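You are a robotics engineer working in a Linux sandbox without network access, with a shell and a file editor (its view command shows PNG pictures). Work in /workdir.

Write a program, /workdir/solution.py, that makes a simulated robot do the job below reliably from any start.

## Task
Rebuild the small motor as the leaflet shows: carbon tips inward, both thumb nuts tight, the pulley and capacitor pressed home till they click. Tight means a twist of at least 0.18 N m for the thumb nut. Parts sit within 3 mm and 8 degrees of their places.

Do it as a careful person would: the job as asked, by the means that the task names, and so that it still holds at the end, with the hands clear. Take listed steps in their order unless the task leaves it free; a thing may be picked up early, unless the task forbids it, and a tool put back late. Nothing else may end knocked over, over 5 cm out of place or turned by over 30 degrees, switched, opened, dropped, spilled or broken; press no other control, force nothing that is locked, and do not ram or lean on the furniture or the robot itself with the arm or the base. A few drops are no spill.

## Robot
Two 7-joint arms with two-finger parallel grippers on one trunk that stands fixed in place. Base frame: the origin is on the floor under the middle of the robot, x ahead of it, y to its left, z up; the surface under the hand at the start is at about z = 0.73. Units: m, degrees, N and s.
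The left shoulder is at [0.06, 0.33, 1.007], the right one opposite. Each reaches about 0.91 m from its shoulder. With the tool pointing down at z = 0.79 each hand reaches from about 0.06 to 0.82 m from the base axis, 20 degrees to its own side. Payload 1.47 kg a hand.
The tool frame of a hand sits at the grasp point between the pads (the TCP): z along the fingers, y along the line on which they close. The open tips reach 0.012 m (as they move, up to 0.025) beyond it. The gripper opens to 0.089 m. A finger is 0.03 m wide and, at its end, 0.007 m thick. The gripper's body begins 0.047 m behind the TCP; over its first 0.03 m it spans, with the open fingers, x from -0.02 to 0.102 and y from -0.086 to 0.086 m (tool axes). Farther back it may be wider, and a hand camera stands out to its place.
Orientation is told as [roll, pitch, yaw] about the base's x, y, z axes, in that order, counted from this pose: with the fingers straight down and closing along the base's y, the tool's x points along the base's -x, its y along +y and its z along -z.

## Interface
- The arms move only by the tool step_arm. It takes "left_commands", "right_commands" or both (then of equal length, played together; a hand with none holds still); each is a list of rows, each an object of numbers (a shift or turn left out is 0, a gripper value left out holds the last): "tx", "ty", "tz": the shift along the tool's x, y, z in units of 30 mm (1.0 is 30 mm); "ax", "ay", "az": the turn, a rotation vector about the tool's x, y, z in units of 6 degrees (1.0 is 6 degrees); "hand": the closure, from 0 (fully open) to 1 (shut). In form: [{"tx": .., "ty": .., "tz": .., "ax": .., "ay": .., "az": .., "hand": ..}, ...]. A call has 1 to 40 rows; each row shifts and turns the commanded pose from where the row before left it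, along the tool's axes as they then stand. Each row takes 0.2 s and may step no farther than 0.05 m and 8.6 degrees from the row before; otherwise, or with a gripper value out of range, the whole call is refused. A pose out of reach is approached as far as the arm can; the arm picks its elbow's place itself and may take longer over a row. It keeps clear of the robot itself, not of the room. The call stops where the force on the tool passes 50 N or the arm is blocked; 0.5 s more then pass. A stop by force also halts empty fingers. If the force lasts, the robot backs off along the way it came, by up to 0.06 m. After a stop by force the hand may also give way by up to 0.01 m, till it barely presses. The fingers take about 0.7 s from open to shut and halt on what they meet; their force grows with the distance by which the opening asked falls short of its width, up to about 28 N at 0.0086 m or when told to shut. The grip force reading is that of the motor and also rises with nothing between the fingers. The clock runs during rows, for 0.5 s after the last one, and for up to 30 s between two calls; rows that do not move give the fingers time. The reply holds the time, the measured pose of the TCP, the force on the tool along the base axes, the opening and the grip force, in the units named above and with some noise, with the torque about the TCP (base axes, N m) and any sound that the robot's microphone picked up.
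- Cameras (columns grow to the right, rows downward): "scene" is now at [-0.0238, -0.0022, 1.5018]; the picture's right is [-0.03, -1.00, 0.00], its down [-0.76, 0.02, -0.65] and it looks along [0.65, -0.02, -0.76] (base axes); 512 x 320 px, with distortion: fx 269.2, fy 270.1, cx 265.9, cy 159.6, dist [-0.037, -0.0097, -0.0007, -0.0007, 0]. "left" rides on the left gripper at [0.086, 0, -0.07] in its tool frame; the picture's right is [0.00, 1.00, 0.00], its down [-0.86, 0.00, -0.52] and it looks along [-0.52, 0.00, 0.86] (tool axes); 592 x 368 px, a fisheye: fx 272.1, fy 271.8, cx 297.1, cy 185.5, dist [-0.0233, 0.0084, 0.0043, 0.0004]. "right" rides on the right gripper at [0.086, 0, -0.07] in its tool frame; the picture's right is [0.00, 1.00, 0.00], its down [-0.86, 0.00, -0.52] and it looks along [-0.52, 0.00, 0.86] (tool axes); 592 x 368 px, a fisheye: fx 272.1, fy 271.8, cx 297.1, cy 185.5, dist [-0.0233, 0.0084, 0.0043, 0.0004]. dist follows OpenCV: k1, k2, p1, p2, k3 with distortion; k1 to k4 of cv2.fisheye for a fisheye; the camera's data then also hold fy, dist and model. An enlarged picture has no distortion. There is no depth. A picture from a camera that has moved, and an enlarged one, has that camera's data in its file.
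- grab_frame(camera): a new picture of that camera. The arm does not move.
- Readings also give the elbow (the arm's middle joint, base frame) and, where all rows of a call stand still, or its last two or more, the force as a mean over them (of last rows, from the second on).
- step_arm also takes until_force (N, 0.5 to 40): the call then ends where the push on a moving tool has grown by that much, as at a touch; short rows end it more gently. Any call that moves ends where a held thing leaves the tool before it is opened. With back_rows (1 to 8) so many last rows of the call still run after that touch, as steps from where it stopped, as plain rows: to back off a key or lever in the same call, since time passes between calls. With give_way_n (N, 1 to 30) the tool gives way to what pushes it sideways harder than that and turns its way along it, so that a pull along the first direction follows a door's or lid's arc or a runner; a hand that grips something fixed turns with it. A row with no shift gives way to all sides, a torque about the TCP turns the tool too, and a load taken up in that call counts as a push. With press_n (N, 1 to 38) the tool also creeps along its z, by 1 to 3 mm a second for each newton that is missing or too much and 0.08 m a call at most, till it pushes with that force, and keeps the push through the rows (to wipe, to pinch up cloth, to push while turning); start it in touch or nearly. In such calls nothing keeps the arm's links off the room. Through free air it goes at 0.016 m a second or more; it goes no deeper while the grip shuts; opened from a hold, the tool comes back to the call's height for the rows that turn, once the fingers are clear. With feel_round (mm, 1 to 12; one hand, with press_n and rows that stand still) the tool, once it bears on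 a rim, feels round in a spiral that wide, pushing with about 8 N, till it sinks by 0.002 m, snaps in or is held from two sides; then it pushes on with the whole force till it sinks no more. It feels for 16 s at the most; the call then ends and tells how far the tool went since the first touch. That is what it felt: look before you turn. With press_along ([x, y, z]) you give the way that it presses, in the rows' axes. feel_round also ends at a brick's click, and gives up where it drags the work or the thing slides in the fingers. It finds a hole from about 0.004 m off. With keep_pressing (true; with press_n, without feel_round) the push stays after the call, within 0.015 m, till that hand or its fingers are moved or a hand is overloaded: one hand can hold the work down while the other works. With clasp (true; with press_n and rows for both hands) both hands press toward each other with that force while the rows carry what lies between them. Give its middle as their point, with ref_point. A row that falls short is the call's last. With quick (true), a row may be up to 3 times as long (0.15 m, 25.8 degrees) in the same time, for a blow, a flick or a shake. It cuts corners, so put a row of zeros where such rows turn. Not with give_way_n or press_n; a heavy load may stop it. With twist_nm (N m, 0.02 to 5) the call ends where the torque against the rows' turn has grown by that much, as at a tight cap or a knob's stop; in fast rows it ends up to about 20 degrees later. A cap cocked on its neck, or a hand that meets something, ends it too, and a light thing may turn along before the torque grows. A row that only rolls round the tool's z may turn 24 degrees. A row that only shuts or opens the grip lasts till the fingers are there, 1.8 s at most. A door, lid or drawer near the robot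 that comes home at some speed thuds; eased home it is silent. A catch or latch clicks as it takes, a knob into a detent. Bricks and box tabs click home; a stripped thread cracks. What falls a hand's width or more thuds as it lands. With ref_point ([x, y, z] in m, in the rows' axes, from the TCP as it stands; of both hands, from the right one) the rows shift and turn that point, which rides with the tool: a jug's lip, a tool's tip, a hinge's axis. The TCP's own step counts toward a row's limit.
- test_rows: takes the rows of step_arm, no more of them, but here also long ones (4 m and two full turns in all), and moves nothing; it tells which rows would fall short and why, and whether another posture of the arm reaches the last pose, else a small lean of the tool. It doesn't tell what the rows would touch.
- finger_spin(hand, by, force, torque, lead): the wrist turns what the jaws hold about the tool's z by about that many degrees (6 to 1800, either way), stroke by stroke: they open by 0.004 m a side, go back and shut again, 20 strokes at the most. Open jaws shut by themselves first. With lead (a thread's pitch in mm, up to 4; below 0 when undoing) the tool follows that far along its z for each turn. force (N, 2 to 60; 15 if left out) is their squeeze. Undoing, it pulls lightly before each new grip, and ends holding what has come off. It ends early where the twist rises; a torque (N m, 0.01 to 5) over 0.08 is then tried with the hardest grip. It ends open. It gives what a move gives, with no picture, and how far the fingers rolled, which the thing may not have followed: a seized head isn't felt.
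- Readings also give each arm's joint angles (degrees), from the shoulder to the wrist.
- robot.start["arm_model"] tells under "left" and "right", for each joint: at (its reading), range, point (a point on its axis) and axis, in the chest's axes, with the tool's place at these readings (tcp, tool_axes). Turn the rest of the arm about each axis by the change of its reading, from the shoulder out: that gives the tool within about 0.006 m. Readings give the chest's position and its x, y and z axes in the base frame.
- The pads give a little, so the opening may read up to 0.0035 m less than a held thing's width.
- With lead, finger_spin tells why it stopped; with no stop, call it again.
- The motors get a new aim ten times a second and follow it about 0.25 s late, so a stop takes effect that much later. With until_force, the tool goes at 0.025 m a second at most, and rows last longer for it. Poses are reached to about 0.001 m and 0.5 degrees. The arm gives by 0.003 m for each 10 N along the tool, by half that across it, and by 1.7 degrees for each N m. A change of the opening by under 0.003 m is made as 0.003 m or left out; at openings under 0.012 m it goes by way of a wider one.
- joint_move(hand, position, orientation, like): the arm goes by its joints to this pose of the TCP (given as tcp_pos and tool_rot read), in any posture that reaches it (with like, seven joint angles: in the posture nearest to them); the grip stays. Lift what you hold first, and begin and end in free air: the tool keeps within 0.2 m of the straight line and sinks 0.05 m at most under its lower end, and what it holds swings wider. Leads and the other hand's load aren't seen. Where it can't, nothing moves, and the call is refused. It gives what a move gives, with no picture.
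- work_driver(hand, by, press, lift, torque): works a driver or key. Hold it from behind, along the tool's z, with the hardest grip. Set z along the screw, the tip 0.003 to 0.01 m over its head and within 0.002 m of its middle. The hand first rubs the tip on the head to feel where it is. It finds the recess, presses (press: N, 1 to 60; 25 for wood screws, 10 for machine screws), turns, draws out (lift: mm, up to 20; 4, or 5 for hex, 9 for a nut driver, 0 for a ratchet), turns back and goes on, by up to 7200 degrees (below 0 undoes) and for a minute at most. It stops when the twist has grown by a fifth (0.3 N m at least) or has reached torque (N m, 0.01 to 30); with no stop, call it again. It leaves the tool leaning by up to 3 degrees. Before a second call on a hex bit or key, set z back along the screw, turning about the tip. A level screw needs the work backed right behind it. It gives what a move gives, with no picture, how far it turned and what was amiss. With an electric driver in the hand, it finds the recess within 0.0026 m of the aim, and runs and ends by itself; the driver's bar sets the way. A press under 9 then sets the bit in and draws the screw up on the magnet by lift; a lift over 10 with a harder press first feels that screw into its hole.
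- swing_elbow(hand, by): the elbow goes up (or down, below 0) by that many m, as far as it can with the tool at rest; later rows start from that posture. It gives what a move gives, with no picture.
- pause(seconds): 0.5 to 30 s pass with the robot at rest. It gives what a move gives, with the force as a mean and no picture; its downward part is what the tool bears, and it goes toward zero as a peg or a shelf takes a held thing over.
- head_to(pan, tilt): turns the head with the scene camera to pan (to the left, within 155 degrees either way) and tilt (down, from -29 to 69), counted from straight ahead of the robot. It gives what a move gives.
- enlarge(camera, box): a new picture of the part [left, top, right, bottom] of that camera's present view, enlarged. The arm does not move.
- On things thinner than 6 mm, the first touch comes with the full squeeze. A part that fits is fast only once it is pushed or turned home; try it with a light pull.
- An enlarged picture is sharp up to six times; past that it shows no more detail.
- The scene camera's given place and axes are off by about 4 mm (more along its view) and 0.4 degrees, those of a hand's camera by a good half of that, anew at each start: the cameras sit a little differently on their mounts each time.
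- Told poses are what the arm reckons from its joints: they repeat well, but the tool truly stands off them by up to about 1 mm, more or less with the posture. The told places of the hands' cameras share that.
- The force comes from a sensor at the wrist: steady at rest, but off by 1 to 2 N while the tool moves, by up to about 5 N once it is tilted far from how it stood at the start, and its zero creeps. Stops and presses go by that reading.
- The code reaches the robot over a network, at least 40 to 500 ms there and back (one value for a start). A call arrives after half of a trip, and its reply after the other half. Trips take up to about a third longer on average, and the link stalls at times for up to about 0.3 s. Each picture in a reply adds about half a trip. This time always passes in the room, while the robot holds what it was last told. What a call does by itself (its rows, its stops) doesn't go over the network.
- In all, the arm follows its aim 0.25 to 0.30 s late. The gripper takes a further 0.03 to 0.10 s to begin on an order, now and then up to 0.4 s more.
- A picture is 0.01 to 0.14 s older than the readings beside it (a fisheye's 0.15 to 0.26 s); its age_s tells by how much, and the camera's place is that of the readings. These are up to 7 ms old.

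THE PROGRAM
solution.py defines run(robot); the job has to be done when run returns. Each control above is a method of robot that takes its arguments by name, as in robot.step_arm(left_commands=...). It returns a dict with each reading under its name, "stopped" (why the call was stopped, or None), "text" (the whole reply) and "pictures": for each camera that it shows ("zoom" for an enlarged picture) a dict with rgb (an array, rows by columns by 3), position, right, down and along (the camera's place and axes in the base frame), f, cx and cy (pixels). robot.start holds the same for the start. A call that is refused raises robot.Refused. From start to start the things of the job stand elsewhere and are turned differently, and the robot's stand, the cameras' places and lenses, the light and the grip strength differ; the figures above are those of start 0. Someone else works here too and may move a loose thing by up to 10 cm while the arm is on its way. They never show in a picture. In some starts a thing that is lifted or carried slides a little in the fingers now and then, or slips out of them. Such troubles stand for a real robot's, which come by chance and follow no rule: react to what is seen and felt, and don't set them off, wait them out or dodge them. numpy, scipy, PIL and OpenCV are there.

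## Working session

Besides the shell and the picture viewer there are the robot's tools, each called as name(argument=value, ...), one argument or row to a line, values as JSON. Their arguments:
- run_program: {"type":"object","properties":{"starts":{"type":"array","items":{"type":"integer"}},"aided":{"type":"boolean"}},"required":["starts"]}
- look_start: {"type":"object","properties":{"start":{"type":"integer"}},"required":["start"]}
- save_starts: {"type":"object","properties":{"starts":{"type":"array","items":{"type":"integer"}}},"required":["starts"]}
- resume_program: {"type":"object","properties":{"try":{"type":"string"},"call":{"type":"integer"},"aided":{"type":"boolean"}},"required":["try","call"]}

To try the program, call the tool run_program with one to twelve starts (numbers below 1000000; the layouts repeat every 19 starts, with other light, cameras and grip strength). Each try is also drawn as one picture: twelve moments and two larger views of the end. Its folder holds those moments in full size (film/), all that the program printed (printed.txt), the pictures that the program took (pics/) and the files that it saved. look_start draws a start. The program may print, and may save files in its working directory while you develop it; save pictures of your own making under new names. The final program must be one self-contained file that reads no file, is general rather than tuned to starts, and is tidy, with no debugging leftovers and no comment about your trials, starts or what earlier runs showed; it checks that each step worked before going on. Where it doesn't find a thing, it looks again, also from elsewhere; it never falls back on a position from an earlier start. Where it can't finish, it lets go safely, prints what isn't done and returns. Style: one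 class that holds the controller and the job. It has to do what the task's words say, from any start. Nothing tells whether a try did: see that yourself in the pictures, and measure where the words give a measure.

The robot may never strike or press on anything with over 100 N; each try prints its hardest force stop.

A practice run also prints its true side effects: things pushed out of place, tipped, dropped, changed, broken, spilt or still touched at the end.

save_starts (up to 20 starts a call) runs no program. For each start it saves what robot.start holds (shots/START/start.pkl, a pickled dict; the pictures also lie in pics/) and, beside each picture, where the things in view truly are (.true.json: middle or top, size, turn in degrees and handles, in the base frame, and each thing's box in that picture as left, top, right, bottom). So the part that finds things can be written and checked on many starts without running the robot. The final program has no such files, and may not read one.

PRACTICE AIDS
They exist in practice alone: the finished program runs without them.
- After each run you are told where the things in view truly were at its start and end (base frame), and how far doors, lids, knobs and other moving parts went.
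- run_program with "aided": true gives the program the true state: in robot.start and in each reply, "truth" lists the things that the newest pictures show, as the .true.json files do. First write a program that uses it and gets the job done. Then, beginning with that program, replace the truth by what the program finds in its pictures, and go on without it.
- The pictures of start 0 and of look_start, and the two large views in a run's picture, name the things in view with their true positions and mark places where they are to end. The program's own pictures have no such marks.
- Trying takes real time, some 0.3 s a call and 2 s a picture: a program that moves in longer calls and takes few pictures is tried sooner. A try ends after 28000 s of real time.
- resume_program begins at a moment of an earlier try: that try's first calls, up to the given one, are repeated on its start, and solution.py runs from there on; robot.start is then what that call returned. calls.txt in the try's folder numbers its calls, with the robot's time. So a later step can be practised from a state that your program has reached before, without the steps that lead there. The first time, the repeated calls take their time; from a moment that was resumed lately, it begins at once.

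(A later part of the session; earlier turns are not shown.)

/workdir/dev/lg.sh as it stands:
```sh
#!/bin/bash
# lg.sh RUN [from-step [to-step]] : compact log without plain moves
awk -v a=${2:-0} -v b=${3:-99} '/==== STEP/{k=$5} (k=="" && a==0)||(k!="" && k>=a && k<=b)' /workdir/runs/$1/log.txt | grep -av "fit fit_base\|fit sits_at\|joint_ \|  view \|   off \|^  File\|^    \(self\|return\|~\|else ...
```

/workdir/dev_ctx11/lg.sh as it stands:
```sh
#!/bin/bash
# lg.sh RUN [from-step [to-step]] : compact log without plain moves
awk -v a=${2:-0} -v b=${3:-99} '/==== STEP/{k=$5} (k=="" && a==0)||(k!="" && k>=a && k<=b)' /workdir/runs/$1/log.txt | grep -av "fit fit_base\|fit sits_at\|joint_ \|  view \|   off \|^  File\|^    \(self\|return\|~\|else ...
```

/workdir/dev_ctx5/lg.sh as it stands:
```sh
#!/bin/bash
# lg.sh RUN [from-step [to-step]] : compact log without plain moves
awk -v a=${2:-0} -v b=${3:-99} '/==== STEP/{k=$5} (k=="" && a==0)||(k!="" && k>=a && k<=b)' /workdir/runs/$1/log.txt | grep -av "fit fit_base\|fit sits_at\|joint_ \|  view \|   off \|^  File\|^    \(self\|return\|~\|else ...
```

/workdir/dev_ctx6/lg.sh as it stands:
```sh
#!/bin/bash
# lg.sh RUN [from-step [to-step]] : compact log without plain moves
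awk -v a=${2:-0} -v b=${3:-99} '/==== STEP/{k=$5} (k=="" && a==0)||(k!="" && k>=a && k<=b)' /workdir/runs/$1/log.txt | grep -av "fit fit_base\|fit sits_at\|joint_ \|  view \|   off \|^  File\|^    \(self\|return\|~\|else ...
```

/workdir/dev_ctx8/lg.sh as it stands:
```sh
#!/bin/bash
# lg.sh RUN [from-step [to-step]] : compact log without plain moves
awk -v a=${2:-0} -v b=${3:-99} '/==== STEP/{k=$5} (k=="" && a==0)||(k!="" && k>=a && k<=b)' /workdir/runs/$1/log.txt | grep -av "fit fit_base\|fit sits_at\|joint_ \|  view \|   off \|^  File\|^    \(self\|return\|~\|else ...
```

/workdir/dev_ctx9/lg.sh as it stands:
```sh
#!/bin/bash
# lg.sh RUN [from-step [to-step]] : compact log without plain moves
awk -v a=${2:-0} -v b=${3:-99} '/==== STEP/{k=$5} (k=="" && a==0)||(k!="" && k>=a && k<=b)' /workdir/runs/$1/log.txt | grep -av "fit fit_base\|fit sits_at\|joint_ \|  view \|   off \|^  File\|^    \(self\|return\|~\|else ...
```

View /tmp/m.png

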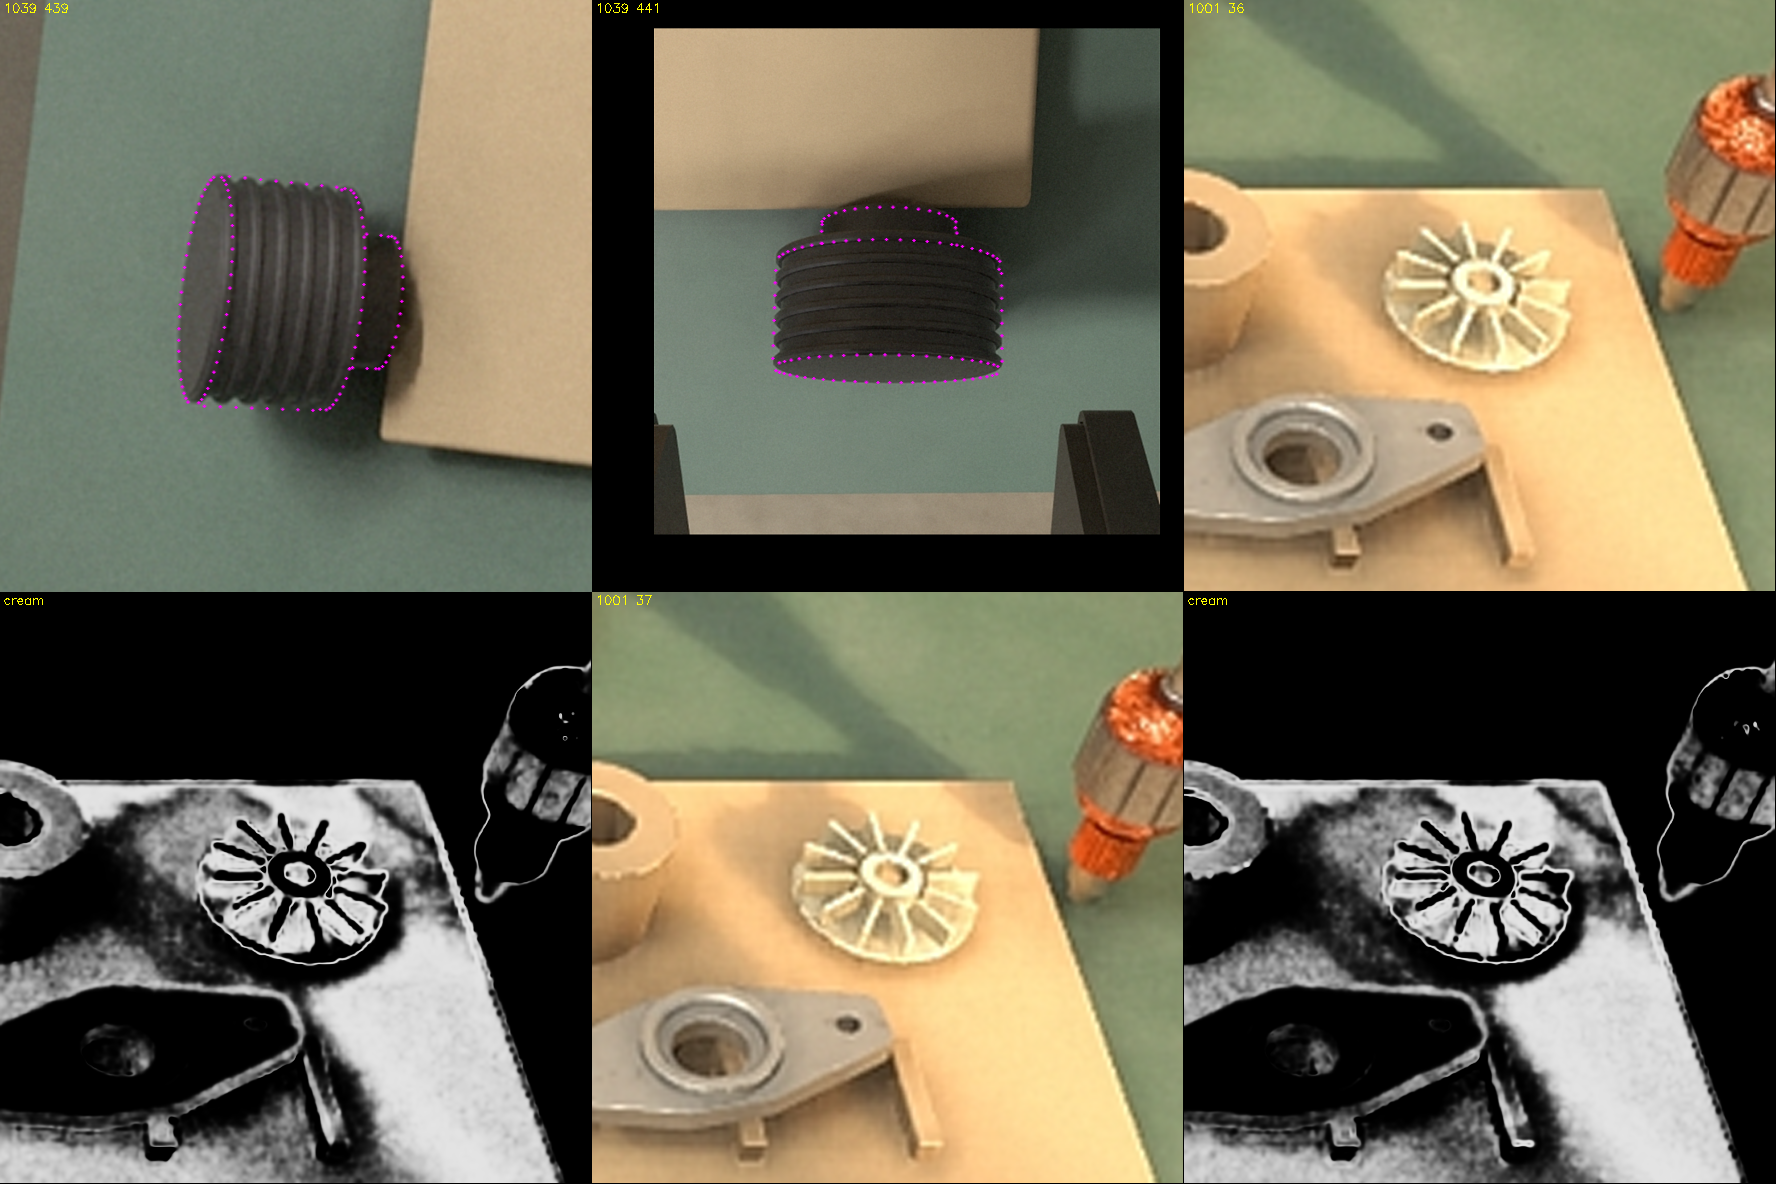

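```bash
cd /workdir; W=200 dev/lg.sh 035_start1037 17 18 | head -50; W=200 dev/lg.sh 035_start1011 14 18 | grep -a "STEP\|SETBACK\|PARTS\|note\|plan"
```

```text
[419 1216] ==== STEP 17 capacitor call 419 
[423 1227] note capacitor sc1.20 [680.4 370.5 751.7] z[0.57 -0.82 0. ] 
[425 1233] note capacitor sc1.20 [681. 370.4 751.7] z[0.57 -0.82 0. ] 
[425 1233] plan capacitor 4.9 left w 24 [18. 0. 31.] yaw-235 lean-15 roll0 c0.9 l0.0 | yaw-165 lean75 roll0 c3.8 l0.0 
[427 1237] step_a l 9 {'until_force': 6} [686.3 362.1 769.1] F [1.3 -0.6 -0.5]  w34.1 
[431 1247] held sup0.98 sc1.13
[431 1247] sight capacitor [0.5 -0.7 0.1] [-0. -0.5 -0.1] 
[433 1256] step_a l 28 {'until_force': 8} [494.3 -60.6 788.8] F [1.2 -0.8 -1.6]  w24.5 
[437 1261] step_a l 12 {'until_force': 6} [494.7 -60.8 780.6] F [1.6 -0.7 -0.6]  w24.5 stopped in row 9 (left hand): FORCE
[437 1261] SHORT 6.6 gate 9.0 end -2.0 dF [0.4 0.1 1.1]
[438 1264] step_a l 10 {'press_n': 30, 'press_along': [-0.9677091704819711, 0.003519437837762998, 0.25204478753269494]} [495.9 -60.8 771.3] F [-8.6 6.7 27.8]  w24.5 heard: snap
[440 1268] step_a l 9 [495.9 -60.9 806.6] F [1.2 -0.6 -1.3]  w28.5 heard: pop stopped in row 3 (left hand): the held thing left the tool; the commanded pose is now the measured one
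[440 1268] !!!! SETBACK the left hand was stopped: stopped in row 3 (left hand): the held thing left the tool; the commanded pose is now the measured one
[440 1268] ==== STEP 17 capacitor call 440 recover
[448 1277] PARTS 1s capacitor 1.20 [470 -79 750] up-1.0;
[448 1277] ==== STEP 17 capacitor call 448 
[450 1284] note capacitor sc1.19 [470.1 -78.2 750.2] z[0. -0. -1.] 
[450 1284] spots [587. 233. 739.] [417. 3. 730.] [552. -492. 730.]
[453 1301] note capacitor sc1.32 [470.5 -78.1 750.2] z[-0. -0. -1.] 
[453 1301] plan capacitor 10.2 left w 24 [-18. 0. 10.] yaw-210 lean60 roll0 c1.3 l0.0 | yaw-225 lean-30 roll0 c9.0 l0.4 STAGE
[455 1306] step_a l 11 {'until_force': 6} [455.2 -69.1 760.7] F [0.9 -0.7 -0.8]  w33.2 
[458 1317] step_a l 16 {'until_force': 4} [594.8 224. 769.3] F [1.3 -0.5 0.1]  w24.8 stopped in row 16 (left hand): FORCE
[462 1326] note capacitor sc1.26 [587.8 231.2 751.5] z[-0.71 0.71 0. ] 
[471 1355] note capacitor sc1.20 [587.3 231.7 751.5] z[-0.71 0.71 0. ] 
[471 1355] plan capacitor 2.9 left w 24 [-16. 0. 35.] yaw-225 lean60 roll0 c1.3 l0.0 | yaw15 lean-30 roll-0 c1.3 l0.0 
[473 1359] step_a l 9 {'until_force': 6} [576.8 241.6 768.1] F [0.8 -0.3 -0.9]  w33.5 [50 42 -54 136 130 73 -143]
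[477 1366] held sup0.86 sc1.06
[477 1366] sight capacitor [0.6 1.4 0.7] [-0.2 -0.1 0.1] 
[479 1374] step_a l 27 {'until_force': 8} [496.1 -60.4 795.1] F [1.1 -0.5 -1.6]  w24.8 
[481 1378] step_a l 12 {'until_force': 6} [496.3 -60.2 786.1] F [1. 0.1 -0.3]  w24.8 stopped in row 10 (left hand): FORCE
[481 1378] SHORT 6.0 gate 9.0 end -2.0 dF [-0.1 0.5 1.3]
[482 1380] step_a l 10 {'press_n': 30, 'press_along': [0.4984877397538303, 0.0030260343635249223, 0.8668914675039479]} [497.6 -60.3 775. ] F [-9.1 7.9 28.3]  w24.8 heard: snap
[484 1384] ==== STEP 18 pulley call 484 
[488 1402] note pulley sc0.96 [392.8 -404.5 742.6] z[-0.02 0.06 1. ] 
[490 1409] note pulley sc1.22 [391.6 -403.7 739.8] z[0. -0. 1.] 
[490 1409] plan pulley 1.2 right w 30 [1. 0. 31.] yaw-153 lean-15 roll-0 c0.4 l0.0 | yaw-90 lean-15 roll-0 c0.4 l0.0 
[492 1414] step_a r 10 {'until_force': 6} [390.6 -404.7 761.1] F [-0.5 0.1 -0.3]  w39.1 
[496 1419] held sup0.89 sc1.20
[496 1419] sight pulley [0.8 -1.1 -0.3] [0.2 0.3 -0.1] 
[499 1426] step_a r 12 {'until_force': 6} [555.5 -2.9 902.7] F [-1.2 -0.8 4.8]  w27.6 
[499 1426] SHORT 2.1 gate 16.5 end -2.0 dF [-0.8 -0.5 5.3]
[500 1428] step_a r 10 {'press_n': 30, 'press_along': [0.2645901064927654, -0.0033672554060896693, 0.9643550887184437]} [555.9 -0.7 892. ] F [-8.1 -6.3 29.7]  w27.6 heard: snap
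[327 814] ==== STEP 14 bearing call 327 
[329 822] note bearing sc1.09 [518.7 -208.5 743.4] z[-0. 0. -1.] ERR[0.7 0.5 0.4] tilt 180.0/0
[331 830] note bearing sc1.18 [518.8 -209.3 743.4] z[-0. -0. -1.] ERR[0.8 -0.3 0.4] tilt 180.0/0
[331 830] plan bearing 2.9 right w 30 [10. 0. 27.] yaw-165 lean-0 roll0 c0.1 l0.0 | yaw-165 lean-0 roll0 c1.0 l3.2 
[335 839] !!!! SETBACK the right hand was stopped: stopped in row 4 (right hand): the held thing left the tool; the commanded pose is now the measured one
[335 839] ==== STEP 14 bearing call 335 recover
[343 844] PARTS 1s bearing 0.91 [519 -208 743] up1.0;
[343 844] ==== STEP 14 bearing call 343 
[349 863] note bearing sc1.09 [518.8 -207. 743.4] z[-0. 0. -1.] ERR[0.8 1. 0.4] tilt 180.0/0
[351 870] note bearing sc1.17 [518.5 -207.8 743.4] z[0. 0. -1.] ERR[0.5 0.2 0.4] tilt 180.0/0
[351 870] plan bearing 2.5 right w 30 [0. 0. 27.] yaw-172 lean0 roll0 c0.0 l0.0 | yaw-150 lean-0 roll0 c1.0 l3.2 
[367 897] ==== STEP 15 nut call 367 
[369 904] note nut sc1.01 [473.7 -389.9 746.8] z[0. 0. 1.] ERR[37.7 -146.9 -0.2] tilt 0.0/0
[371 910] note nut sc1.10 [474.1 -391.4 746.8] z[-0. 0. 1.] ERR[38.1 -148.4 -0.2] tilt 0.0/0
[371 910] plan nut 1.8 right w 25.6 [0. 0. 34.] yaw-187 lean0 roll0 c0.0 l0.0 | yaw-135 lean-0 roll0 c0.0 l0.0 
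[390 1099] ==== STEP 16 nut call 390 
[392 1104] note nut sc1.00 [436.2 -242.1 746.8] z[-0. 0. 1.] ERR[0.2 0.9 -0.2] tilt 0.0/0
[394 1111] note nut sc1.08 [436.9 -243.2 746.8] z[-0. -0. 1.] ERR[0.9 -0.2 -0.2] tilt 0.0/0
[394 1111] plan nut 1.9 right w 25.6 [0. 0. 34.] yaw-164 lean0 roll0 c0.2 l0.0 | yaw-135 lean-0 roll0 c0.0 l0.0 
[415 1296] ==== STEP 17 capacitor call 415 
[418 1308] note capacitor sc1.15 [727.1 140.7 742.3] z[0.73 -0.69 0. ] 
[420 1320] note capacitor sc1.15 [726.9 139.9 742.3] z[0.73 -0.68 0. ] 
[420 1320] plan capacitor 8.8 left w 24 [18. 0. 9.] yaw-223 lean15 roll0 c0.1 l0.0 | yaw45 lean15 roll0 c8.5 l0.0 STAGE
[431 1355] note capacitor sc1.19 [583.8 183.7 751.7] z[-0.7 -0.72 0. ] 
[433 1360] note capacitor sc1.22 [584.7 183.4 751.7] z[-0.7 -0.71 0. ] 
[433 1360] plan capacitor 2.8 right w 24 [-16. 0. 35.] yaw-135 lean60 roll0 c1.2 l0.0 | yaw75 lean-30 roll0 c1.3 l0.0 
[448 1396] ==== STEP 18 pulley call 448 
[450 1402] note pulley sc1.12 [494.9 -458. 739.8] z[-0. -0. 1.] 
[452 1408] note pulley sc1.07 [494.6 -457.7 739.8] z[-0. 0. 1.] 
[452 1408] plan pulley 0.9 right w 30 [-1. 0. 31.] yaw-265 lean15 roll-0 c0.3 l0.0 | yaw-120 lean15 roll-0 c0.1 l0.0 
[456 1419] !!!! SETBACK the right hand was stopped: stopped in row 15 (right hand): the held thing left the tool; the commanded pose is now the measured one
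[456 1419] ==== STEP 18 pulley call 456 recover
[463 1422] PARTS 3s pulley 1.02 [538 -422 754] up0.1;
[463 1422] ==== STEP 18 pulley call 463 
[465 1434] note pulley sc0.99 [540.6 -423.8 756. ] z[0.07 0.99 0.07] 
[467 1442] note pulley sc1.27 [539.8 -420.7 754. ] z[0.07 0.99 0.08] 
[467 1442] plan pulley 2.5 right w 30 [15. 0. 28.] yaw-94 lean-26 roll0 c0.8 l0.0 | yaw-120 lean60 roll-0 c1.3 l0.0 
```

```bash
cd /workdir; for r in runs/035_start10{37,44,11,12,36,55} runs/034_start10{07,10,25}; do echo $r; grep -a -B2 -A3 "press_n" $r/log.txt | grep -a "step_a" | sed 's/  */ /g; s/{.*}//' | cut -c1-130; done
```

```text
runs/035_start1037
[438 1264] step_a l 10  [495.9 -60.8 771.3] F [-8.6 6.7 27.8] M [ 0.44 -0.6 0.31] w24.5 heard: snap
[439 1267] step_a l 1 [497. -60.3 770.8] F [ 2.4 -0.4 -3.1] M [ 0.06 -0.12 0.27] w29.5 
[482 1380] step_a l 10  [497.6 -60.3 775. ] F [-9.1 7.9 28.3] M [ 0.53 -0.2 0.13] w24.8 heard: snap
[483 1382] step_a l 1 [497.4 -60.2 775.2] F [ 0.9 -0.5 -1. ] M [0.08 0.03 0.02] w28.8 
[484 1384] step_a l 9 [498.9 -60.2 915.6] F [ 1. -0.5 -1.3] M [0.09 0.03 0.01] w28.5 
[500 1428] step_a r 10  [555.9 -0.7 892. ] F [-8.1 -6.3 29.7] M [0.04 0.44 0.04] w27.6 heard: snap
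[501 1430] step_a r 1 [555.9 -0.7 892.1] F [-0.3 -0.3 -0.1] M [ 0.05 -0.04 0.01] w34.4 
runs/035_start1044
[433 1390] step_a r 10  [647.3 90.2 777.1] F [-10.6 -7.6 27.6] M [-0.11 -0.37 -0.13] w24.5 heard: snap
[434 1393] step_a r 1 [647.1 90.1 777.2] F [-0.5 0.3 0.3] M [-0.04 0.02 -0.08] w28.4 
[435 1395] step_a r 9 [650.7 92.1 904.7] F [-0.5 -0.1 0.2] M [ 0. -0.01 -0.03] w28.4 
[457 1456] step_a l 10  [704.6 151.2 893.6] F [-11.2 2.5 29.3] M [-0.25 0.38 -0.13] w27.5 heard: snap
[458 1458] step_a l 1 [704.4 151.2 893.5] F [-0.5 1.2 1.4] M [-0.11 -0.01 -0.05] w34.8 
[459 1459] step_a l 4 [702.8 152.4 907.3] F [-0.5 0.9 1.2] M [-0.08 -0.01 -0.04] w34.8 
runs/035_start1011
[446 1391] step_a r 10  [ 509.2 -121. 777.1] F [-12.9 -6.1 30.5] M [0.51 0.29 0.32] w24.8 heard: snap
[447 1394] step_a r 1 [ 509.1 -121.1 777.4] F [ 0.5 0.5 -2.1] M [0.08 0.04 0.05] w28.4 
[448 1396] step_a r 9 [ 509.9 -118.8 917.3] F [ 0.2 0.4 -2.4] M [ 0.1 -0.01 0.02] w28.4 
[478 1466] step_a r 10  [548. -61.9 892.1] F [-9.9 -3.7 29.9] M [ 0.73 -0.1 0.11] w27.6 [ 22 11 -2 132 115 40 -143] heard: snap
[479 1469] step_a r 1 [547.7 -62.1 892. ] F [ 0.2 1. -3.2] M [ 0.24 -0.14 -0.01] w34.8 [ 22 11 -2 133 115 40 -143]
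[480 1470] step_a r 4 [546.2 -62.2 905.6] F [ 0.2 1.2 -3.2] M [ 0.23 -0.12 -0.03] w34.8 [ 22 8 -2 132 111 37 -137]
runs/035_start1012
[471 1606] step_a l 10  [647. -15.2 779.7] F [-12.4 4.1 29. ] M [ 0.51 -0.32 -0.02] w24.8 heard: snap
[472 1609] step_a l 1 [646.8 -15.2 779.8] F [-0.2 0.7 -0.3] M [ 0.05 -0.08 -0.19] w28.4 
[494 1671] step_a r 10  [705.2 51.2 893.4] F [-3.3 -3.2 24.4] M [0.01 0.05 0.02] w27.3 heard: snap
[495 1673] step_a r 1 [705.3 50.7 893.5] F [ 0. -1.1 0.6] M [-0.07 -0.03 -0.04] w34.3 
[496 1675] step_a r 4 [703.8 50.4 908.9] F [-0.6 0.7 0. ] M [-0.06 -0.06 -0.05] w34.3 
runs/035_start1036
[408 1177] step_a l 10  [510. 77.9 778. ] F [-11.7 4.8 31.1] M [0.43 0.3 0.21] w24.8 heard: snap
[409 1179] step_a l 1 [509.9 78. 778.3] F [ 1. 0.7 -0.3] M [-0.06 0.12 0.05] w28.4 
[410 1182] step_a l 9 [509.2 81. 918.4] F [ 1.1 0.6 -0.5] M [-0.04 0.12 0.05] w28.4 
[426 1213] step_a l 10  [555.5 155.4 898.7] F [-10.3 1.8 28.7] M [-0.06 0.35 -0.04] w27.7 heard: snap
[427 1215] step_a l 1 [555.4 155.6 898.8] F [-0.1 -0.3 0.1] M [ 0.05 -0.04 -0.01] w34.9 
[428 1216] step_a l 4 [553.9 154.7 913.7] F [ 0.4 -0.3 0. ] M [ 0.04 0.04 -0.03] w34.9 
runs/035_start1055
[452 1277] step_a l 10  [509.4 78.3 778.4] F [-10.3 3.6 28.8] M [0.51 0.31 0.28] w24.8 heard: snap
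[453 1278] step_a l 1 [510. 78.4 777.7] F [1.1 0. 0.1] M [-0.01 0.17 0.1 ] w28.8 
[468 1312] step_a l 10  [555.9 152.6 891.6] F [-11.5 2.7 29.5] M [-0.23 0.33 -0.06] w27.6 heard: snap
[469 1315] step_a l 1 [555.9 153. 891.6] F [0.2 0.8 0.2] M [-0.11 0.01 0. ] w34.1 
[470 1316] step_a l 4 [554.3 154. 913.7] F [ 0.4 0.8 -0.1] M [-0.13 0.02 -0.01] w34.1 
runs/034_start1007
[457 1425] step_a l 10  [546.6 -60.8 776.5] F [-12.8 9.9 29.1] M [ 0.28 -0.04 -0.01] w24.3 heard: snap
[458 1427] step_a l 1 [546.5 -60.6 776.5] F [-0.1 1.6 1.3] M [-0.1 0.19 -0.23] w28.4 
[459 1429] step_a l 9 [551.7 -60.3 930.9] F [0. 1.5 1.3] M [-0.1 0.19 -0.21] w28.4 
[478 1490] step_a r 10  [596.4 -11.5 888.3] F [-10.8 -5.8 30.5] M [-0.1 -0.06 -0.31] w28.1 [ 23 24 -3 122 127 54 -153] heard: snap
[479 1492] step_a r 1 [596.3 -11.4 888.6] F [-3.2 -0.1 2.8] M [-0.24 0.03 -0.33] w34.8 [ 23 24 -3 123 127 54 -153]
[480 1494] step_a r 6 [596.3 -10.6 945.1] F [-2.9 -0.3 2. ] M [-0.24 0.03 -0.35] w34.8 [ 24 16 -3 122 121 46 -143]
runs/034_start1010
[464 1347] step_a l 10  [ 603.1 -106.8 782.5] F [-14.1 12.6 27.8] M [0.6 0. 0.21] w24.4 heard: snap
[465 1348] step_a l 1 [ 603. -106.7 782.7] F [ 0.6 -1.2 -0.6] M [0.19 0.07 0.04] w28.4 
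[466 1351] step_a l 8 [ 604.6 -106.2 909. ] F [ 0.7 -1.1 -0.7] M [0.18 0.07 0.04] w28.4 
[490 1415] step_a r 10  [643.3 -37.3 890.3] F [-6.8 -2.2 30.1] M [-0.43 -0.2 -0.06] w27.6 heard: snap
[491 1417] step_a r 1 [643. -37.3 890.2] F [ 0.6 -1.8 -0.1] M [-0.01 -0.02 0.05] w34.8 
[492 1419] step_a r 7 [644. -39.4 970.2] F [ 0.8 -1.9 0.1] M [0.03 0.01 0.05] w34.8 
runs/034_start1025
[497 1552] step_a l 10  [654.6 76.6 783.8] F [-14.1 5. 29.1] M [0.63 0.1 0.26] w24.5 heard: snap
[498 1554] step_a l 1 [654.6 76.5 784.1] F [-0.4 0.1 0. ] M [-0.03 -0.06 -0.04] w28.5 
[499 1556] step_a l 9 [656.8 80.6 917.8] F [-0.4 -0.2 -0.1] M [ 0.01 -0.06 -0.02] w28.5 
[515 1598] step_a l 10  [705.1 150.8 899.6] F [-9.3 6.5 29.6] M [ 0.12 0.16 -0.01] w27.5 heard: snap
[516 1600] step_a l 1 [704.7 150.9 899.6] F [-0.2 -0.1 -0.1] M [ 0.01 -0.04 -0.02] w34.5 
[517 1601] step_a l 4 [704.4 151.3 908.3] F [ 0.1 -0.1 -0.3] M [ 0. 0. -0.04] w34.5 
```

```bash
cd /workdir; sed -n 1,315p dev/f_plan.py
```

```text
# ---------------------------------------------------------------- the gripper and what it must clear

WIDEST = 88.9
CAMERA = pose((86, 0, -70), np.array([[0, -0.856, -0.517], [1, 0, 0], [0, -0.517, 0.856]]))
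MARGINS = (1.5, 4, 9, 45)   # by how much the layers of a height map are widened


def fingertip(width):
    """How far the tips reach beyond the TCP at this opening."""
    return np.sqrt(55 ** 2 - (width / 2 - 9) ** 2) - 29.9


def gripper_boxes(width):
    """Boxes (x0, x1, y0, y1, z0, z1) round the fingers, their links, the body, the camera and the wrist."""
    y, tip = width / 2, fingertip(width)
    finger = [(-16, 16, y, y + 7, tip - 40, tip), (-10, 10, y, y + 13, tip - 40, tip - 8),
              (-14, 14, y + 2, y + 17.5, tip - 52, tip - 38), (-8, 8, y + 8, y + 33, tip - 68, tip - 48),
              (-9, 9, y + 24, min(y + 57, 93), -76, tip - 56), (-14, 14, min(14, y + 4), max(26, y + 17), -76, tip - 44)]
    body = [(-23, 29, -53, 53, -70, -46), (-30, 34, -53, 53, -95, -70), (-39, 39, -53, 53, -160, -95),
            (-58, -33, -18, 18, -122, -82), (74, 109, -15, 15, -101, -64), (30, 55, -7, 7, -128, -101), (55, 90, -7, 7, -118, -87),
            (-52, 52, -52, 52, -280, -160)]
    return np.array(finger + [(x0, x1, -y1, -y0, z0, z1) for x0, x1, y0, y1, z0, z1 in finger] + body)


@functools.cache
def gripper_points(width):
    """Points on those faces of the gripper that can look downward: close-set on the fingers, wider apart on the rest."""
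    boxes, fingers, rest = gripper_boxes(width), [], []
    for box in boxes:
        step, points = (4.5, fingers) if box[5] > -40 else (9, rest)
        axes = [np.linspace(a, b, int((b - a) / step + 0.99) + 1) for a, b in box.reshape(3, 2)]
        grid = np.array(list(itertools.product(*axes)))
        grid = grid[(grid[:, 2] == box[5]) | (grid[:, 0] == box[0]) | (grid[:, 0] == box[1])]
        points.append(grid[box_depth(boxes, grid) < 0.1])
    return np.vstack(fingers), np.vstack(rest)


def box_depth(boxes, points):
    """How deep each point lies in the boxes."""
    return np.minimum(points[:, None] - boxes[:, 0::2], boxes[:, 1::2] - points[:, None]).min(2).max(1)


def finger_planes(tool, width):
    boxes = gripper_boxes(width - 1.6)[:13]
    return planes_at(tool, np.array([prism_planes(rectangle(*box[:4]), *box[4:]) for box in boxes]))


def height_map(things, middle, half, floor=TABLE, margins=MARGINS, cell=1.0):
    """The heights of the things, seen from above round the middle, in one layer for each margin."""
    size = int(2 * half / cell)
    origin = np.asarray(middle[:2]) - half
    heights = np.full((size, size), floor, np.float32)
    for thing in things:
        for planes, corners in zip(planes_at(thing.T, thing.shape.planes), thing.shape.corners):
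            spread = (carry(thing.T, corners)[:, :2] - origin) / cell
            (i0, j0), (i1, j1) = (np.clip(bound, 0, size).astype(int) for bound in (spread.min(0), spread.max(0) + 1))
            xs, ys = origin[0] + cell * (np.arange(i0, i1) + 0.5), origin[1] + cell * (np.arange(j0, j1) + 0.5)
            rising = np.where(np.abs(planes[:, 2]) < 1e-4, 1e-4, planes[:, 2])
            bounds = (planes[:, 3] - xs[:, None, None] * planes[:, 0] - ys[:, None] * planes[:, 1]) / rising
            top, bottom = bounds[..., rising > 0].min(2), bounds[..., rising < 0].max(2)
            heights[i0:i1, j0:j1] = np.maximum(heights[i0:i1, j0:j1], np.where(top > bottom, top, floor))
    layers = []
    for margin in margins:
        offsets = cell * np.arange(-int(margin / cell), int(margin / cell) + 1)
        round_off = np.hypot(offsets[:, None], offsets) <= (margin if margin < 20 else np.inf)
        layers.append(cv2.dilate(heights, round_off.astype(np.uint8)).ravel())
    return SimpleNamespace(origin=origin.astype(np.float32), size=size, cell=cell, layers=np.array(layers))


def height_at(ground, x, y, layers=0):
    i, j = (np.clip((u - start) / ground.cell, 0, ground.size - 1).astype(np.int32) for u, start in zip((x, y), ground.origin))
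    return np.take(ground.layers[layers], i * ground.size + j, -1)


def sunk(ground, tools, points, layers=0):
    """How far the tool would have to rise, at each of these poses, for its points to clear the ground."""
    depths = []
    for some in np.array_split(np.asarray(tools, np.float32), len(tools) // 100 + 1):
        x, y, z = some[:, :3, :3].transpose(1, 0, 2) @ points.T.astype(np.float32) + some[:, :3, 3].T[..., None]
        depths.append((height_at(ground, x, y, layers) - z).max(-1))
    return np.concatenate(depths, -1)


# ---------------------------------------------------------------- the arm's reach

LONGEST = 645               # from the shoulder to the wrist joint
SHORTEST = 200              # the same, seen from above


def posture(shoulder, tools):
    """For tool poses: the wrist joint's place, its distance from the shoulder, and the roll of the last joint."""
    along = tools[..., :3, 2]
    flange = tools[..., :3, 3] - 247 * along
    outward = unit((flange - shoulder) * (1, 1, 0))
    ahead = unit(np.cross(np.cross(outward, Z), along))
    wrist = flange - 76 * ahead
    roll = np.arctan2(np.sum(np.cross(tools[..., :3, 0], ahead) * along, -1), np.sum(ahead * tools[..., :3, 0], -1))
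    return wrist, norm(wrist - shoulder), np.degrees(roll)


def tool_at(shoulder, position, along, roll):
    """The tool pose with this place, direction of the fingers and roll of the last joint."""
    outward = unit((position - 247 * along - shoulder) * (1, 1, 0))
    x = turn(along, -roll) @ unit(np.cross(np.cross(outward, Z), along))
    return pose(position, np.c_[x, np.cross(along, x), along])


def easy_joints(shoulder, tool):
    """Roughly the joint angles with which the arm takes this pose with its elbow up and nothing twisted."""
    wrist, stretch, roll = posture(shoulder, tool)
    corner = lambda a, b, c: np.degrees(np.arccos(np.clip((a * a + b * b - c * c) / (2 * a * b), -1, 1)))
    side, out = np.sign(shoulder[1]), wrist - shoulder
    upper, elbow = angle_between(out, Z) - corner(298, stretch, 351) - 10, 202 - corner(298, 351, stretch)
    azimuth, lean = np.degrees([np.arctan2(out[1], out[0]), np.arctan2(tool[:2, 2] @ unit(out[:2]), -tool[2, 2])])
    return [float(angle) for angle in (-side * azimuth, upper, 0, elbow, 0, 180 - upper - elbow - lean, side * roll)]


def twisted(joints):
    """Whether the arm has drifted into a posture that shortens its reach or brings the elbow down."""
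    return joints[1] > 80 or abs(joints[2]) > 90 or abs(joints[4]) > 100


def strain(shoulder, tools, rise=0.0):
    """How awkward these poses are for the arm, which must also get this much higher; infinite if out of reach."""
    wrist, stretch, roll = posture(shoulder, tools)
    stretch, out = np.maximum(stretch, norm(wrist + rise * Z - shoulder)), norm((wrist - shoulder)[..., :2])
    apart = norm((tools[..., :3, 3] - 200 * tools[..., :3, 2] - shoulder * (1, -1, 1))[..., :2])     # from the other shoulder
    cost = np.maximum(stretch - 590, 0) / 25 + (np.maximum(320 - out, 0) + np.maximum(420 - apart, 0)) / 50 + 0.8 * (roll / 150) ** 2
    free = (out > SHORTEST) & (apart > 330) & (wrist[..., 0] > shoulder[0])
    return np.where(free & (stretch < LONGEST) & (np.abs(roll) < 158), cost, np.inf)


def within_reach(shoulder, tool):
    """The tool pose, drawn in towards the shoulder or pushed out from it as far as need be."""
    inward = unit((shoulder - tool[:3, 3]) * (1, 1, 0))
    for _ in range(6):
        wrist, stretch, _ = posture(shoulder, tool)
        tool = shifted(tool, inward * (max(stretch - LONGEST, 0) - max(SHORTEST - norm((wrist - shoulder)[:2]), 0)))
    return tool


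def leaning_out(shoulder, tool, pivot):
    """The tool pose, with its fingers turned outward about the pivot as little as brings it within reach."""
    axis = unit(np.cross(pivot - shoulder, Z))
    tools = [pose(pivot, turn(axis, lean)) @ pose(-pivot) @ tool for lean in np.arange(0, 8, 0.5)]
    return next((T for T in tools if posture(shoulder, T)[1] < LONGEST - 2), tools[-1])


def between(start, end, stride, swing=7.5):
    """Poses along the straight way from start to end, at most stride mm and swing degrees apart."""
    step = difference(end, start)
    count = int(max(norm(step[:3]) / stride, np.degrees(norm(step[3:])) / swing) + 0.999) or 1
    return [nudged(start, step * (k + 1) / count) for k in range(count)]


def rows_through(poses, opening):
    """The rows of step_arm that lead from the first pose through the others."""
    steps = [inverse(a) @ b for a, b in itertools.pairwise(poses)]
    numbers = [(*step[:3, 3] / 30, *rotvec(step[:3, :3]) / 6, np.clip(1 - opening / WIDEST, 0, 1)) for step in steps]
    return [dict(zip(("tx", "ty", "tz", "ax", "ay", "az", "hand"), map(float, row))) for row in numbers]


# ---------------------------------------------------------------- grasps

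def grip(closing, width, low, high, cost=0.0):
    """Two opposite faces, width apart; low and high are corners of the flat or line midway between them."""
    axes = [np.linspace(a, b, int(abs(b - a) / 1.5) + 1) for a, b in zip(low, high)]
    return SimpleNamespace(closing=np.array(closing, float), width=width, cost=cost, points=np.array(list(itertools.product(*axes))))


GRIPS = {
    "bearing": [grip(Y, 30, (0, 0, 0.5), (0, 0, 8.5))],
    "plate": [grip(X, 22, (0, s * 24, 0), (0, s * 45, 5)) for s in (1, -1)]
             + [grip(Y, 22, (s * 24, 0, 0), (s * 49, 0, 5), 1.5) for s in (1, -1)],
    "holder": [grip(X, 12, (0, -11.5, 0.5), (0, 11.5, 14.5)), grip(Y, 30.2, (-3.5, 3.1, 7), (3.5, 3.1, 12), 1.0),
               grip(Z, 16.5, (-5, -11, 8.25), (5, -5, 8.25), 1.0), grip(Z, 14.5, (-5.5, 0, 7.4), (5.5, 11.5, 7.4), 1.0)],
    "sleeve": [grip(Y, 14, (0, 0, 1), (0, 0, 29)), grip(Z, 30, (-5, -5, 15), (5, 5, 15), 1.0)],
    "stator": [grip(Y, 58, (-23, 0, 11), (23, 0, 35)), grip(Z, 24, (30, -8, 23), (46, 8, 23), 4.0)],
    "rotor": [grip(Y, 10, (0, 0, 94), (0, 0, 140)), grip(Y, 39, (0, 0, 51), (0, 0, 75))],
    "fan": [grip(Y, 54, (0, 0, 0), (0, 0, 10))],
    "bracket": [grip(Y, 44, (-12, 0, 0), (12, 0, 8))] + [grip(turn(Z, a) @ X, 39.8, (0, 0, 8), (0, 0, 13), 1.0) for a in range(0, 180, 30)],
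    "washer": [grip(Y, 20, (0, 0, 0), (0, 0, 2))],
    "nut": [grip(Y, 25.6, (0, 0, 6), (0, 0, 15.5)), grip(Z, 16, (-5, -5, 8), (5, 5, 8), 1.0)],
    "capacitor": [grip(Y, 24, (0, 0, 1), (0, 0, 38.5)), grip(Z, 42, (-7, -7, 21), (7, 7, 21), 1.0)],
    "pulley": [grip(Y, 30, (0, 0, 5.5), (0, 0, 20)), grip(Z, 20, (-6, -6, 10), (6, 6, 10), 1.0)],
}
# After how many degrees about its axis a part is as good as before, and the height of those that are alike both ways up.
PERIODS = {"plate": 180, "holder": 360, "stator": 180, "bracket": 180}
REVERSIBLE = {"bearing": 9, "sleeve": 30, "stator": 46, "washer": 2}
REGRASP = 5.0               # the cost of setting a part down to take it anew


def twins(kind, T, step=15):
    """All poses in which the part is the same as at T; of a round one, the first has its y level."""
    if kind not in PERIODS and norm(T[:2, 2]) > 0.05:
        level = unit(np.cross(Z, T[:3, 2]))
        T = pose(T[:3, 3], np.c_[np.cross(level, T[:3, 2]), level, T[:3, 2]])
    ways = [T] + ([T @ pose(REVERSIBLE[kind] * Z, turn(Y, 180))] if kind in REVERSIBLE else [])
    return np.array([way @ pose(R=turn(Z, a)) for way in ways for a in range(0, 360, PERIODS.get(kind, step))])


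@functools.cache
def grasps(kind):
    """All sound ways to hold the part: the tool's pose in the part's frame, the opening, and a cost."""
    found, skin = [], thinned(SHAPES[kind].skin, 600)
    for faces in GRIPS[kind]:
        tip, boxes = fingertip(faces.width), gripper_boxes(faces.width + 1.2)[[0, 2, 6, 8, 12]]
        middle, extent = faces.points.mean(0), norm(np.ptp(faces.points, axis=0))
        endwise, keyed = abs(faces.closing[2]) > 0.5, kind in PERIODS
        leans = (0,) if endwise and not keyed else range(-90, 91, 15) if kind in REVERSIBLE else range(-180, 180, 15)
        for side, lean in itertools.product((1, -1) if keyed or endwise else (1,), leans):
            along = turn(faces.closing, lean) @ (X if endwise else -Z)
            R = np.c_[np.cross(side * faces.closing, along), side * faces.closing, along]
            flat = (faces.points - middle) @ R
            offsets = (0, -10, 10) if lean % 90 == 0 or keyed else (0, -6, 6, -9.5, 9.5, -13, 13)
            for offset, bite in itertools.product(offsets, (3.5, 4.5, 6, 7.5, 10, 14, 20, 28)):
                x, behind = flat[:, 0] + offset, flat[:, 2].min() + bite - flat[:, 2]
                inward = np.minimum(15.5 - np.abs(x), np.minimum(behind - 1, 38 - behind))
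                held = inward > 0
                if inward.max() < 2.4 or bite > np.ptp(flat[:, 2]) + 5:
                    continue
                span = norm(np.ptp(flat[held], axis=0))
                T = pose(middle + R @ (-offset, 0, flat[:, 2].min() + bite - tip), R)
                if span < min(0.3 * extent, 6) or box_depth(boxes, carry(inverse(T), skin)).max() > 0:
                    continue
                weak = 3 * max(0, 1 - inward.max() / 6) + 2.5 * max(0, 1 - span / min(extent, 22))
                cost = faces.cost + weak + 0.03 * abs(offset)
                found.append(SimpleNamespace(T=T, width=faces.width, cost=cost, pivot=faces.points[held].mean(0), grazing=False))
    if kind == "nut":
        found += [reaching_hold(hold, lean) for hold in filter(spins_true, found) for lean in (-6, -3, 3, 6)]
    return found + [corner_hold(lean) for lean in (-30, 30, 45, 55) if kind == "washer"]


def spins_true(hold):
    """Whether a nut in this hold turns about the tool's axis, with the fingertips clear of the bearing beside it."""
    return hold.T[2, 2] < -0.99 and norm(hold.T[:2, 3] + 20 * hold.T[:2, 2]) < 3 and hold.T[2, 3] - fingertip(hold.width) > 8.5


def reaching_hold(hold, lean):
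    """The hold with a slight lean, for a stud that is too far off for an upright hand."""
    T = pose(hold.pivot, turn(Y, lean)) @ pose(-hold.pivot) @ hold.T
    return SimpleNamespace(**{**vars(hold), "T": T, "cost": hold.cost + 2 + abs(lean)})


def corner_hold(lean):
    """A washer that lies flat is too low for the pads' blunt ends, but not for their corners, grazing the ground."""
    R = turn(Y, lean) @ FINGERS_DOWN
    T = pose(2.3 * Z - R @ (-15 * np.sign(R[2, 0]), 0, fingertip(20) - 1), R)
    return SimpleNamespace(T=T, width=20, cost=5.5 if lean > 40 else 8.0, pivot=Z, grazing=True)


def rate_poses(tools, width, slack, ground, own, drop=0.0):
    """Costs of tool poses for taking or leaving a part, and how far above its place the part must be let go."""
    lean, roll = np.degrees(np.arcsin(np.clip(tools[:, 2, :2], -1, 1))).T
    cost = 0.7 * (lean / 45) ** 2 + 0.6 * np.maximum(-lean / 45, 0) + (roll / 20) ** 2
    cost[(tools[:, 2, 2] > -0.2) | (np.abs(roll) > 42)] = np.inf
    lift, live = np.zeros(len(tools)), np.isfinite(cost)
    tips = np.array([(x, y * width / 2, fingertip(width)) for x in (-16, 16) for y in (-1, 1)], np.float32)
    live[live] = sunk(ground, tools[live], tips) < drop - 0.6
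    (opened, rest), (closed, links) = gripper_points(round(width + 2 * slack)), gripper_points(round(width))
    live[live] = sunk(own, tools[live], np.vstack([opened, rest[rest[:, 2] > -80]])) < 0
    depths = np.maximum(sunk(ground, tools[live], np.vstack([opened, closed]), [0, 1, 2]),
                        sunk(ground, tools[live], np.unique(np.vstack([rest, links]), axis=0), [1, 1, 2]))
    lift[live] = np.maximum(depths[0] + 0.6, 0)
    tight = np.clip(depths[1:] - lift[live], 0, 3) / 3
    cost[live] += np.where(lift[live] <= drop, 0.3 * lift[live] + 1.6 * tight[0] + 0.5 * tight[1], np.inf)
    return np.where(live, cost, np.inf), lift


def rate_grasps(kind, T, holds, things, shoulders, slacks, drop, rise, misses, near):
    """For each hand and each way to hold the part, the best tool pose with the part at T among the things.

    The open pads pass the part by the first of the slacks that will do; poses like the misses or unlike near cost more."""
    shape, alike = SHAPES[kind], twins(kind, T)
    middle = carry(T, shape.middle)
    ground = height_map(things, middle, 330)
    own = height_map([SimpleNamespace(shape=shape, T=T)], middle, shape.radius + 8, 0.0, (1.5,))
    tools = alike @ np.array([hold.T for hold in holds])[:, None]
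    widths = np.array([hold.width for hold in holds])[:, None]
    strains = {}
    for name, shoulder in shoulders.items():
        x, y, z = np.moveaxis(posture(shoulder, tools)[0], -1, 0)
        strains[name] = np.where(height_at(ground, x, y, 3) < z - 60, strain(shoulder, tools, rise), np.inf)
    reached = np.isfinite(np.min(list(strains.values()), 0))
    costs, (lifts, openings) = np.full(reached.shape, np.inf), np.zeros((2, *reached.shape))
    for width, (rank, slack) in itertools.product(np.unique(widths), enumerate(slacks)):
        chosen = reached & (widths == width) & np.isinf(costs)
        costs[chosen], lifts[chosen] = rate_poses(tools[chosen], width, slack, ground, own, drop)
        costs[chosen] += 0.7 * rank
        openings[chosen] = min(width + 2 * slack, WIDEST)
    totals = {name: costs + strains[name] for name in shoulders}
    for name, total in totals.items():
        for miss in misses:
            alike_miss = (np.abs(tools[..., :3, 1] @ miss.tool[:3, 1]) > 0.9) & (tools[..., :3, 2] @ miss.tool[:3, 2] > 0.95)
            total += (2.0 if name == miss.hand else 1.3) * alike_miss
        if near:
            total += 1.5 * ((name != near.hand) | (np.sum(tools[..., :3, :3] * near.tool[:3, :3], (-1, -2)) < 2.978))
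    return [SimpleNamespace(cost=total[i, k], tool=tools[i, k], part=alike[k], lift=lifts[i, k], hold=holds[i], hand=name,
                            opening=openings[i, k], final=False)
            for name, total in totals.items() for i, k in enumerate(total.argmin(1))]


def best_pair(takes, leaves):
    """The cost, taking and leaving of the best pair with the same hand and hold."""
    return min(((a.cost + b.cost + a.hold.cost, a, b) for a, b in zip(takes, leaves)), key=lambda pair: pair[0])


def detours(stops, leaves):
    """For each hand and hold, the best leaving at one of the stops, with all that is then still to do in its cost."""
    costs = np.array([[option.cost for option in stop] for stop in stops])
    holding, onward = np.array([leave.hold.cost for leave in leaves]), np.array([leave.cost for leave in leaves])
    for _ in range(3):
        totals = costs + (costs + holding + onward).min(1)[:, None] + REGRASP
        onward = np.minimum(onward, totals.min(0))
    return [SimpleNamespace(**{**vars(stops[k][i]), "cost": totals[k, i]}) for i, k in enumerate(totals.argmin(0))]
```

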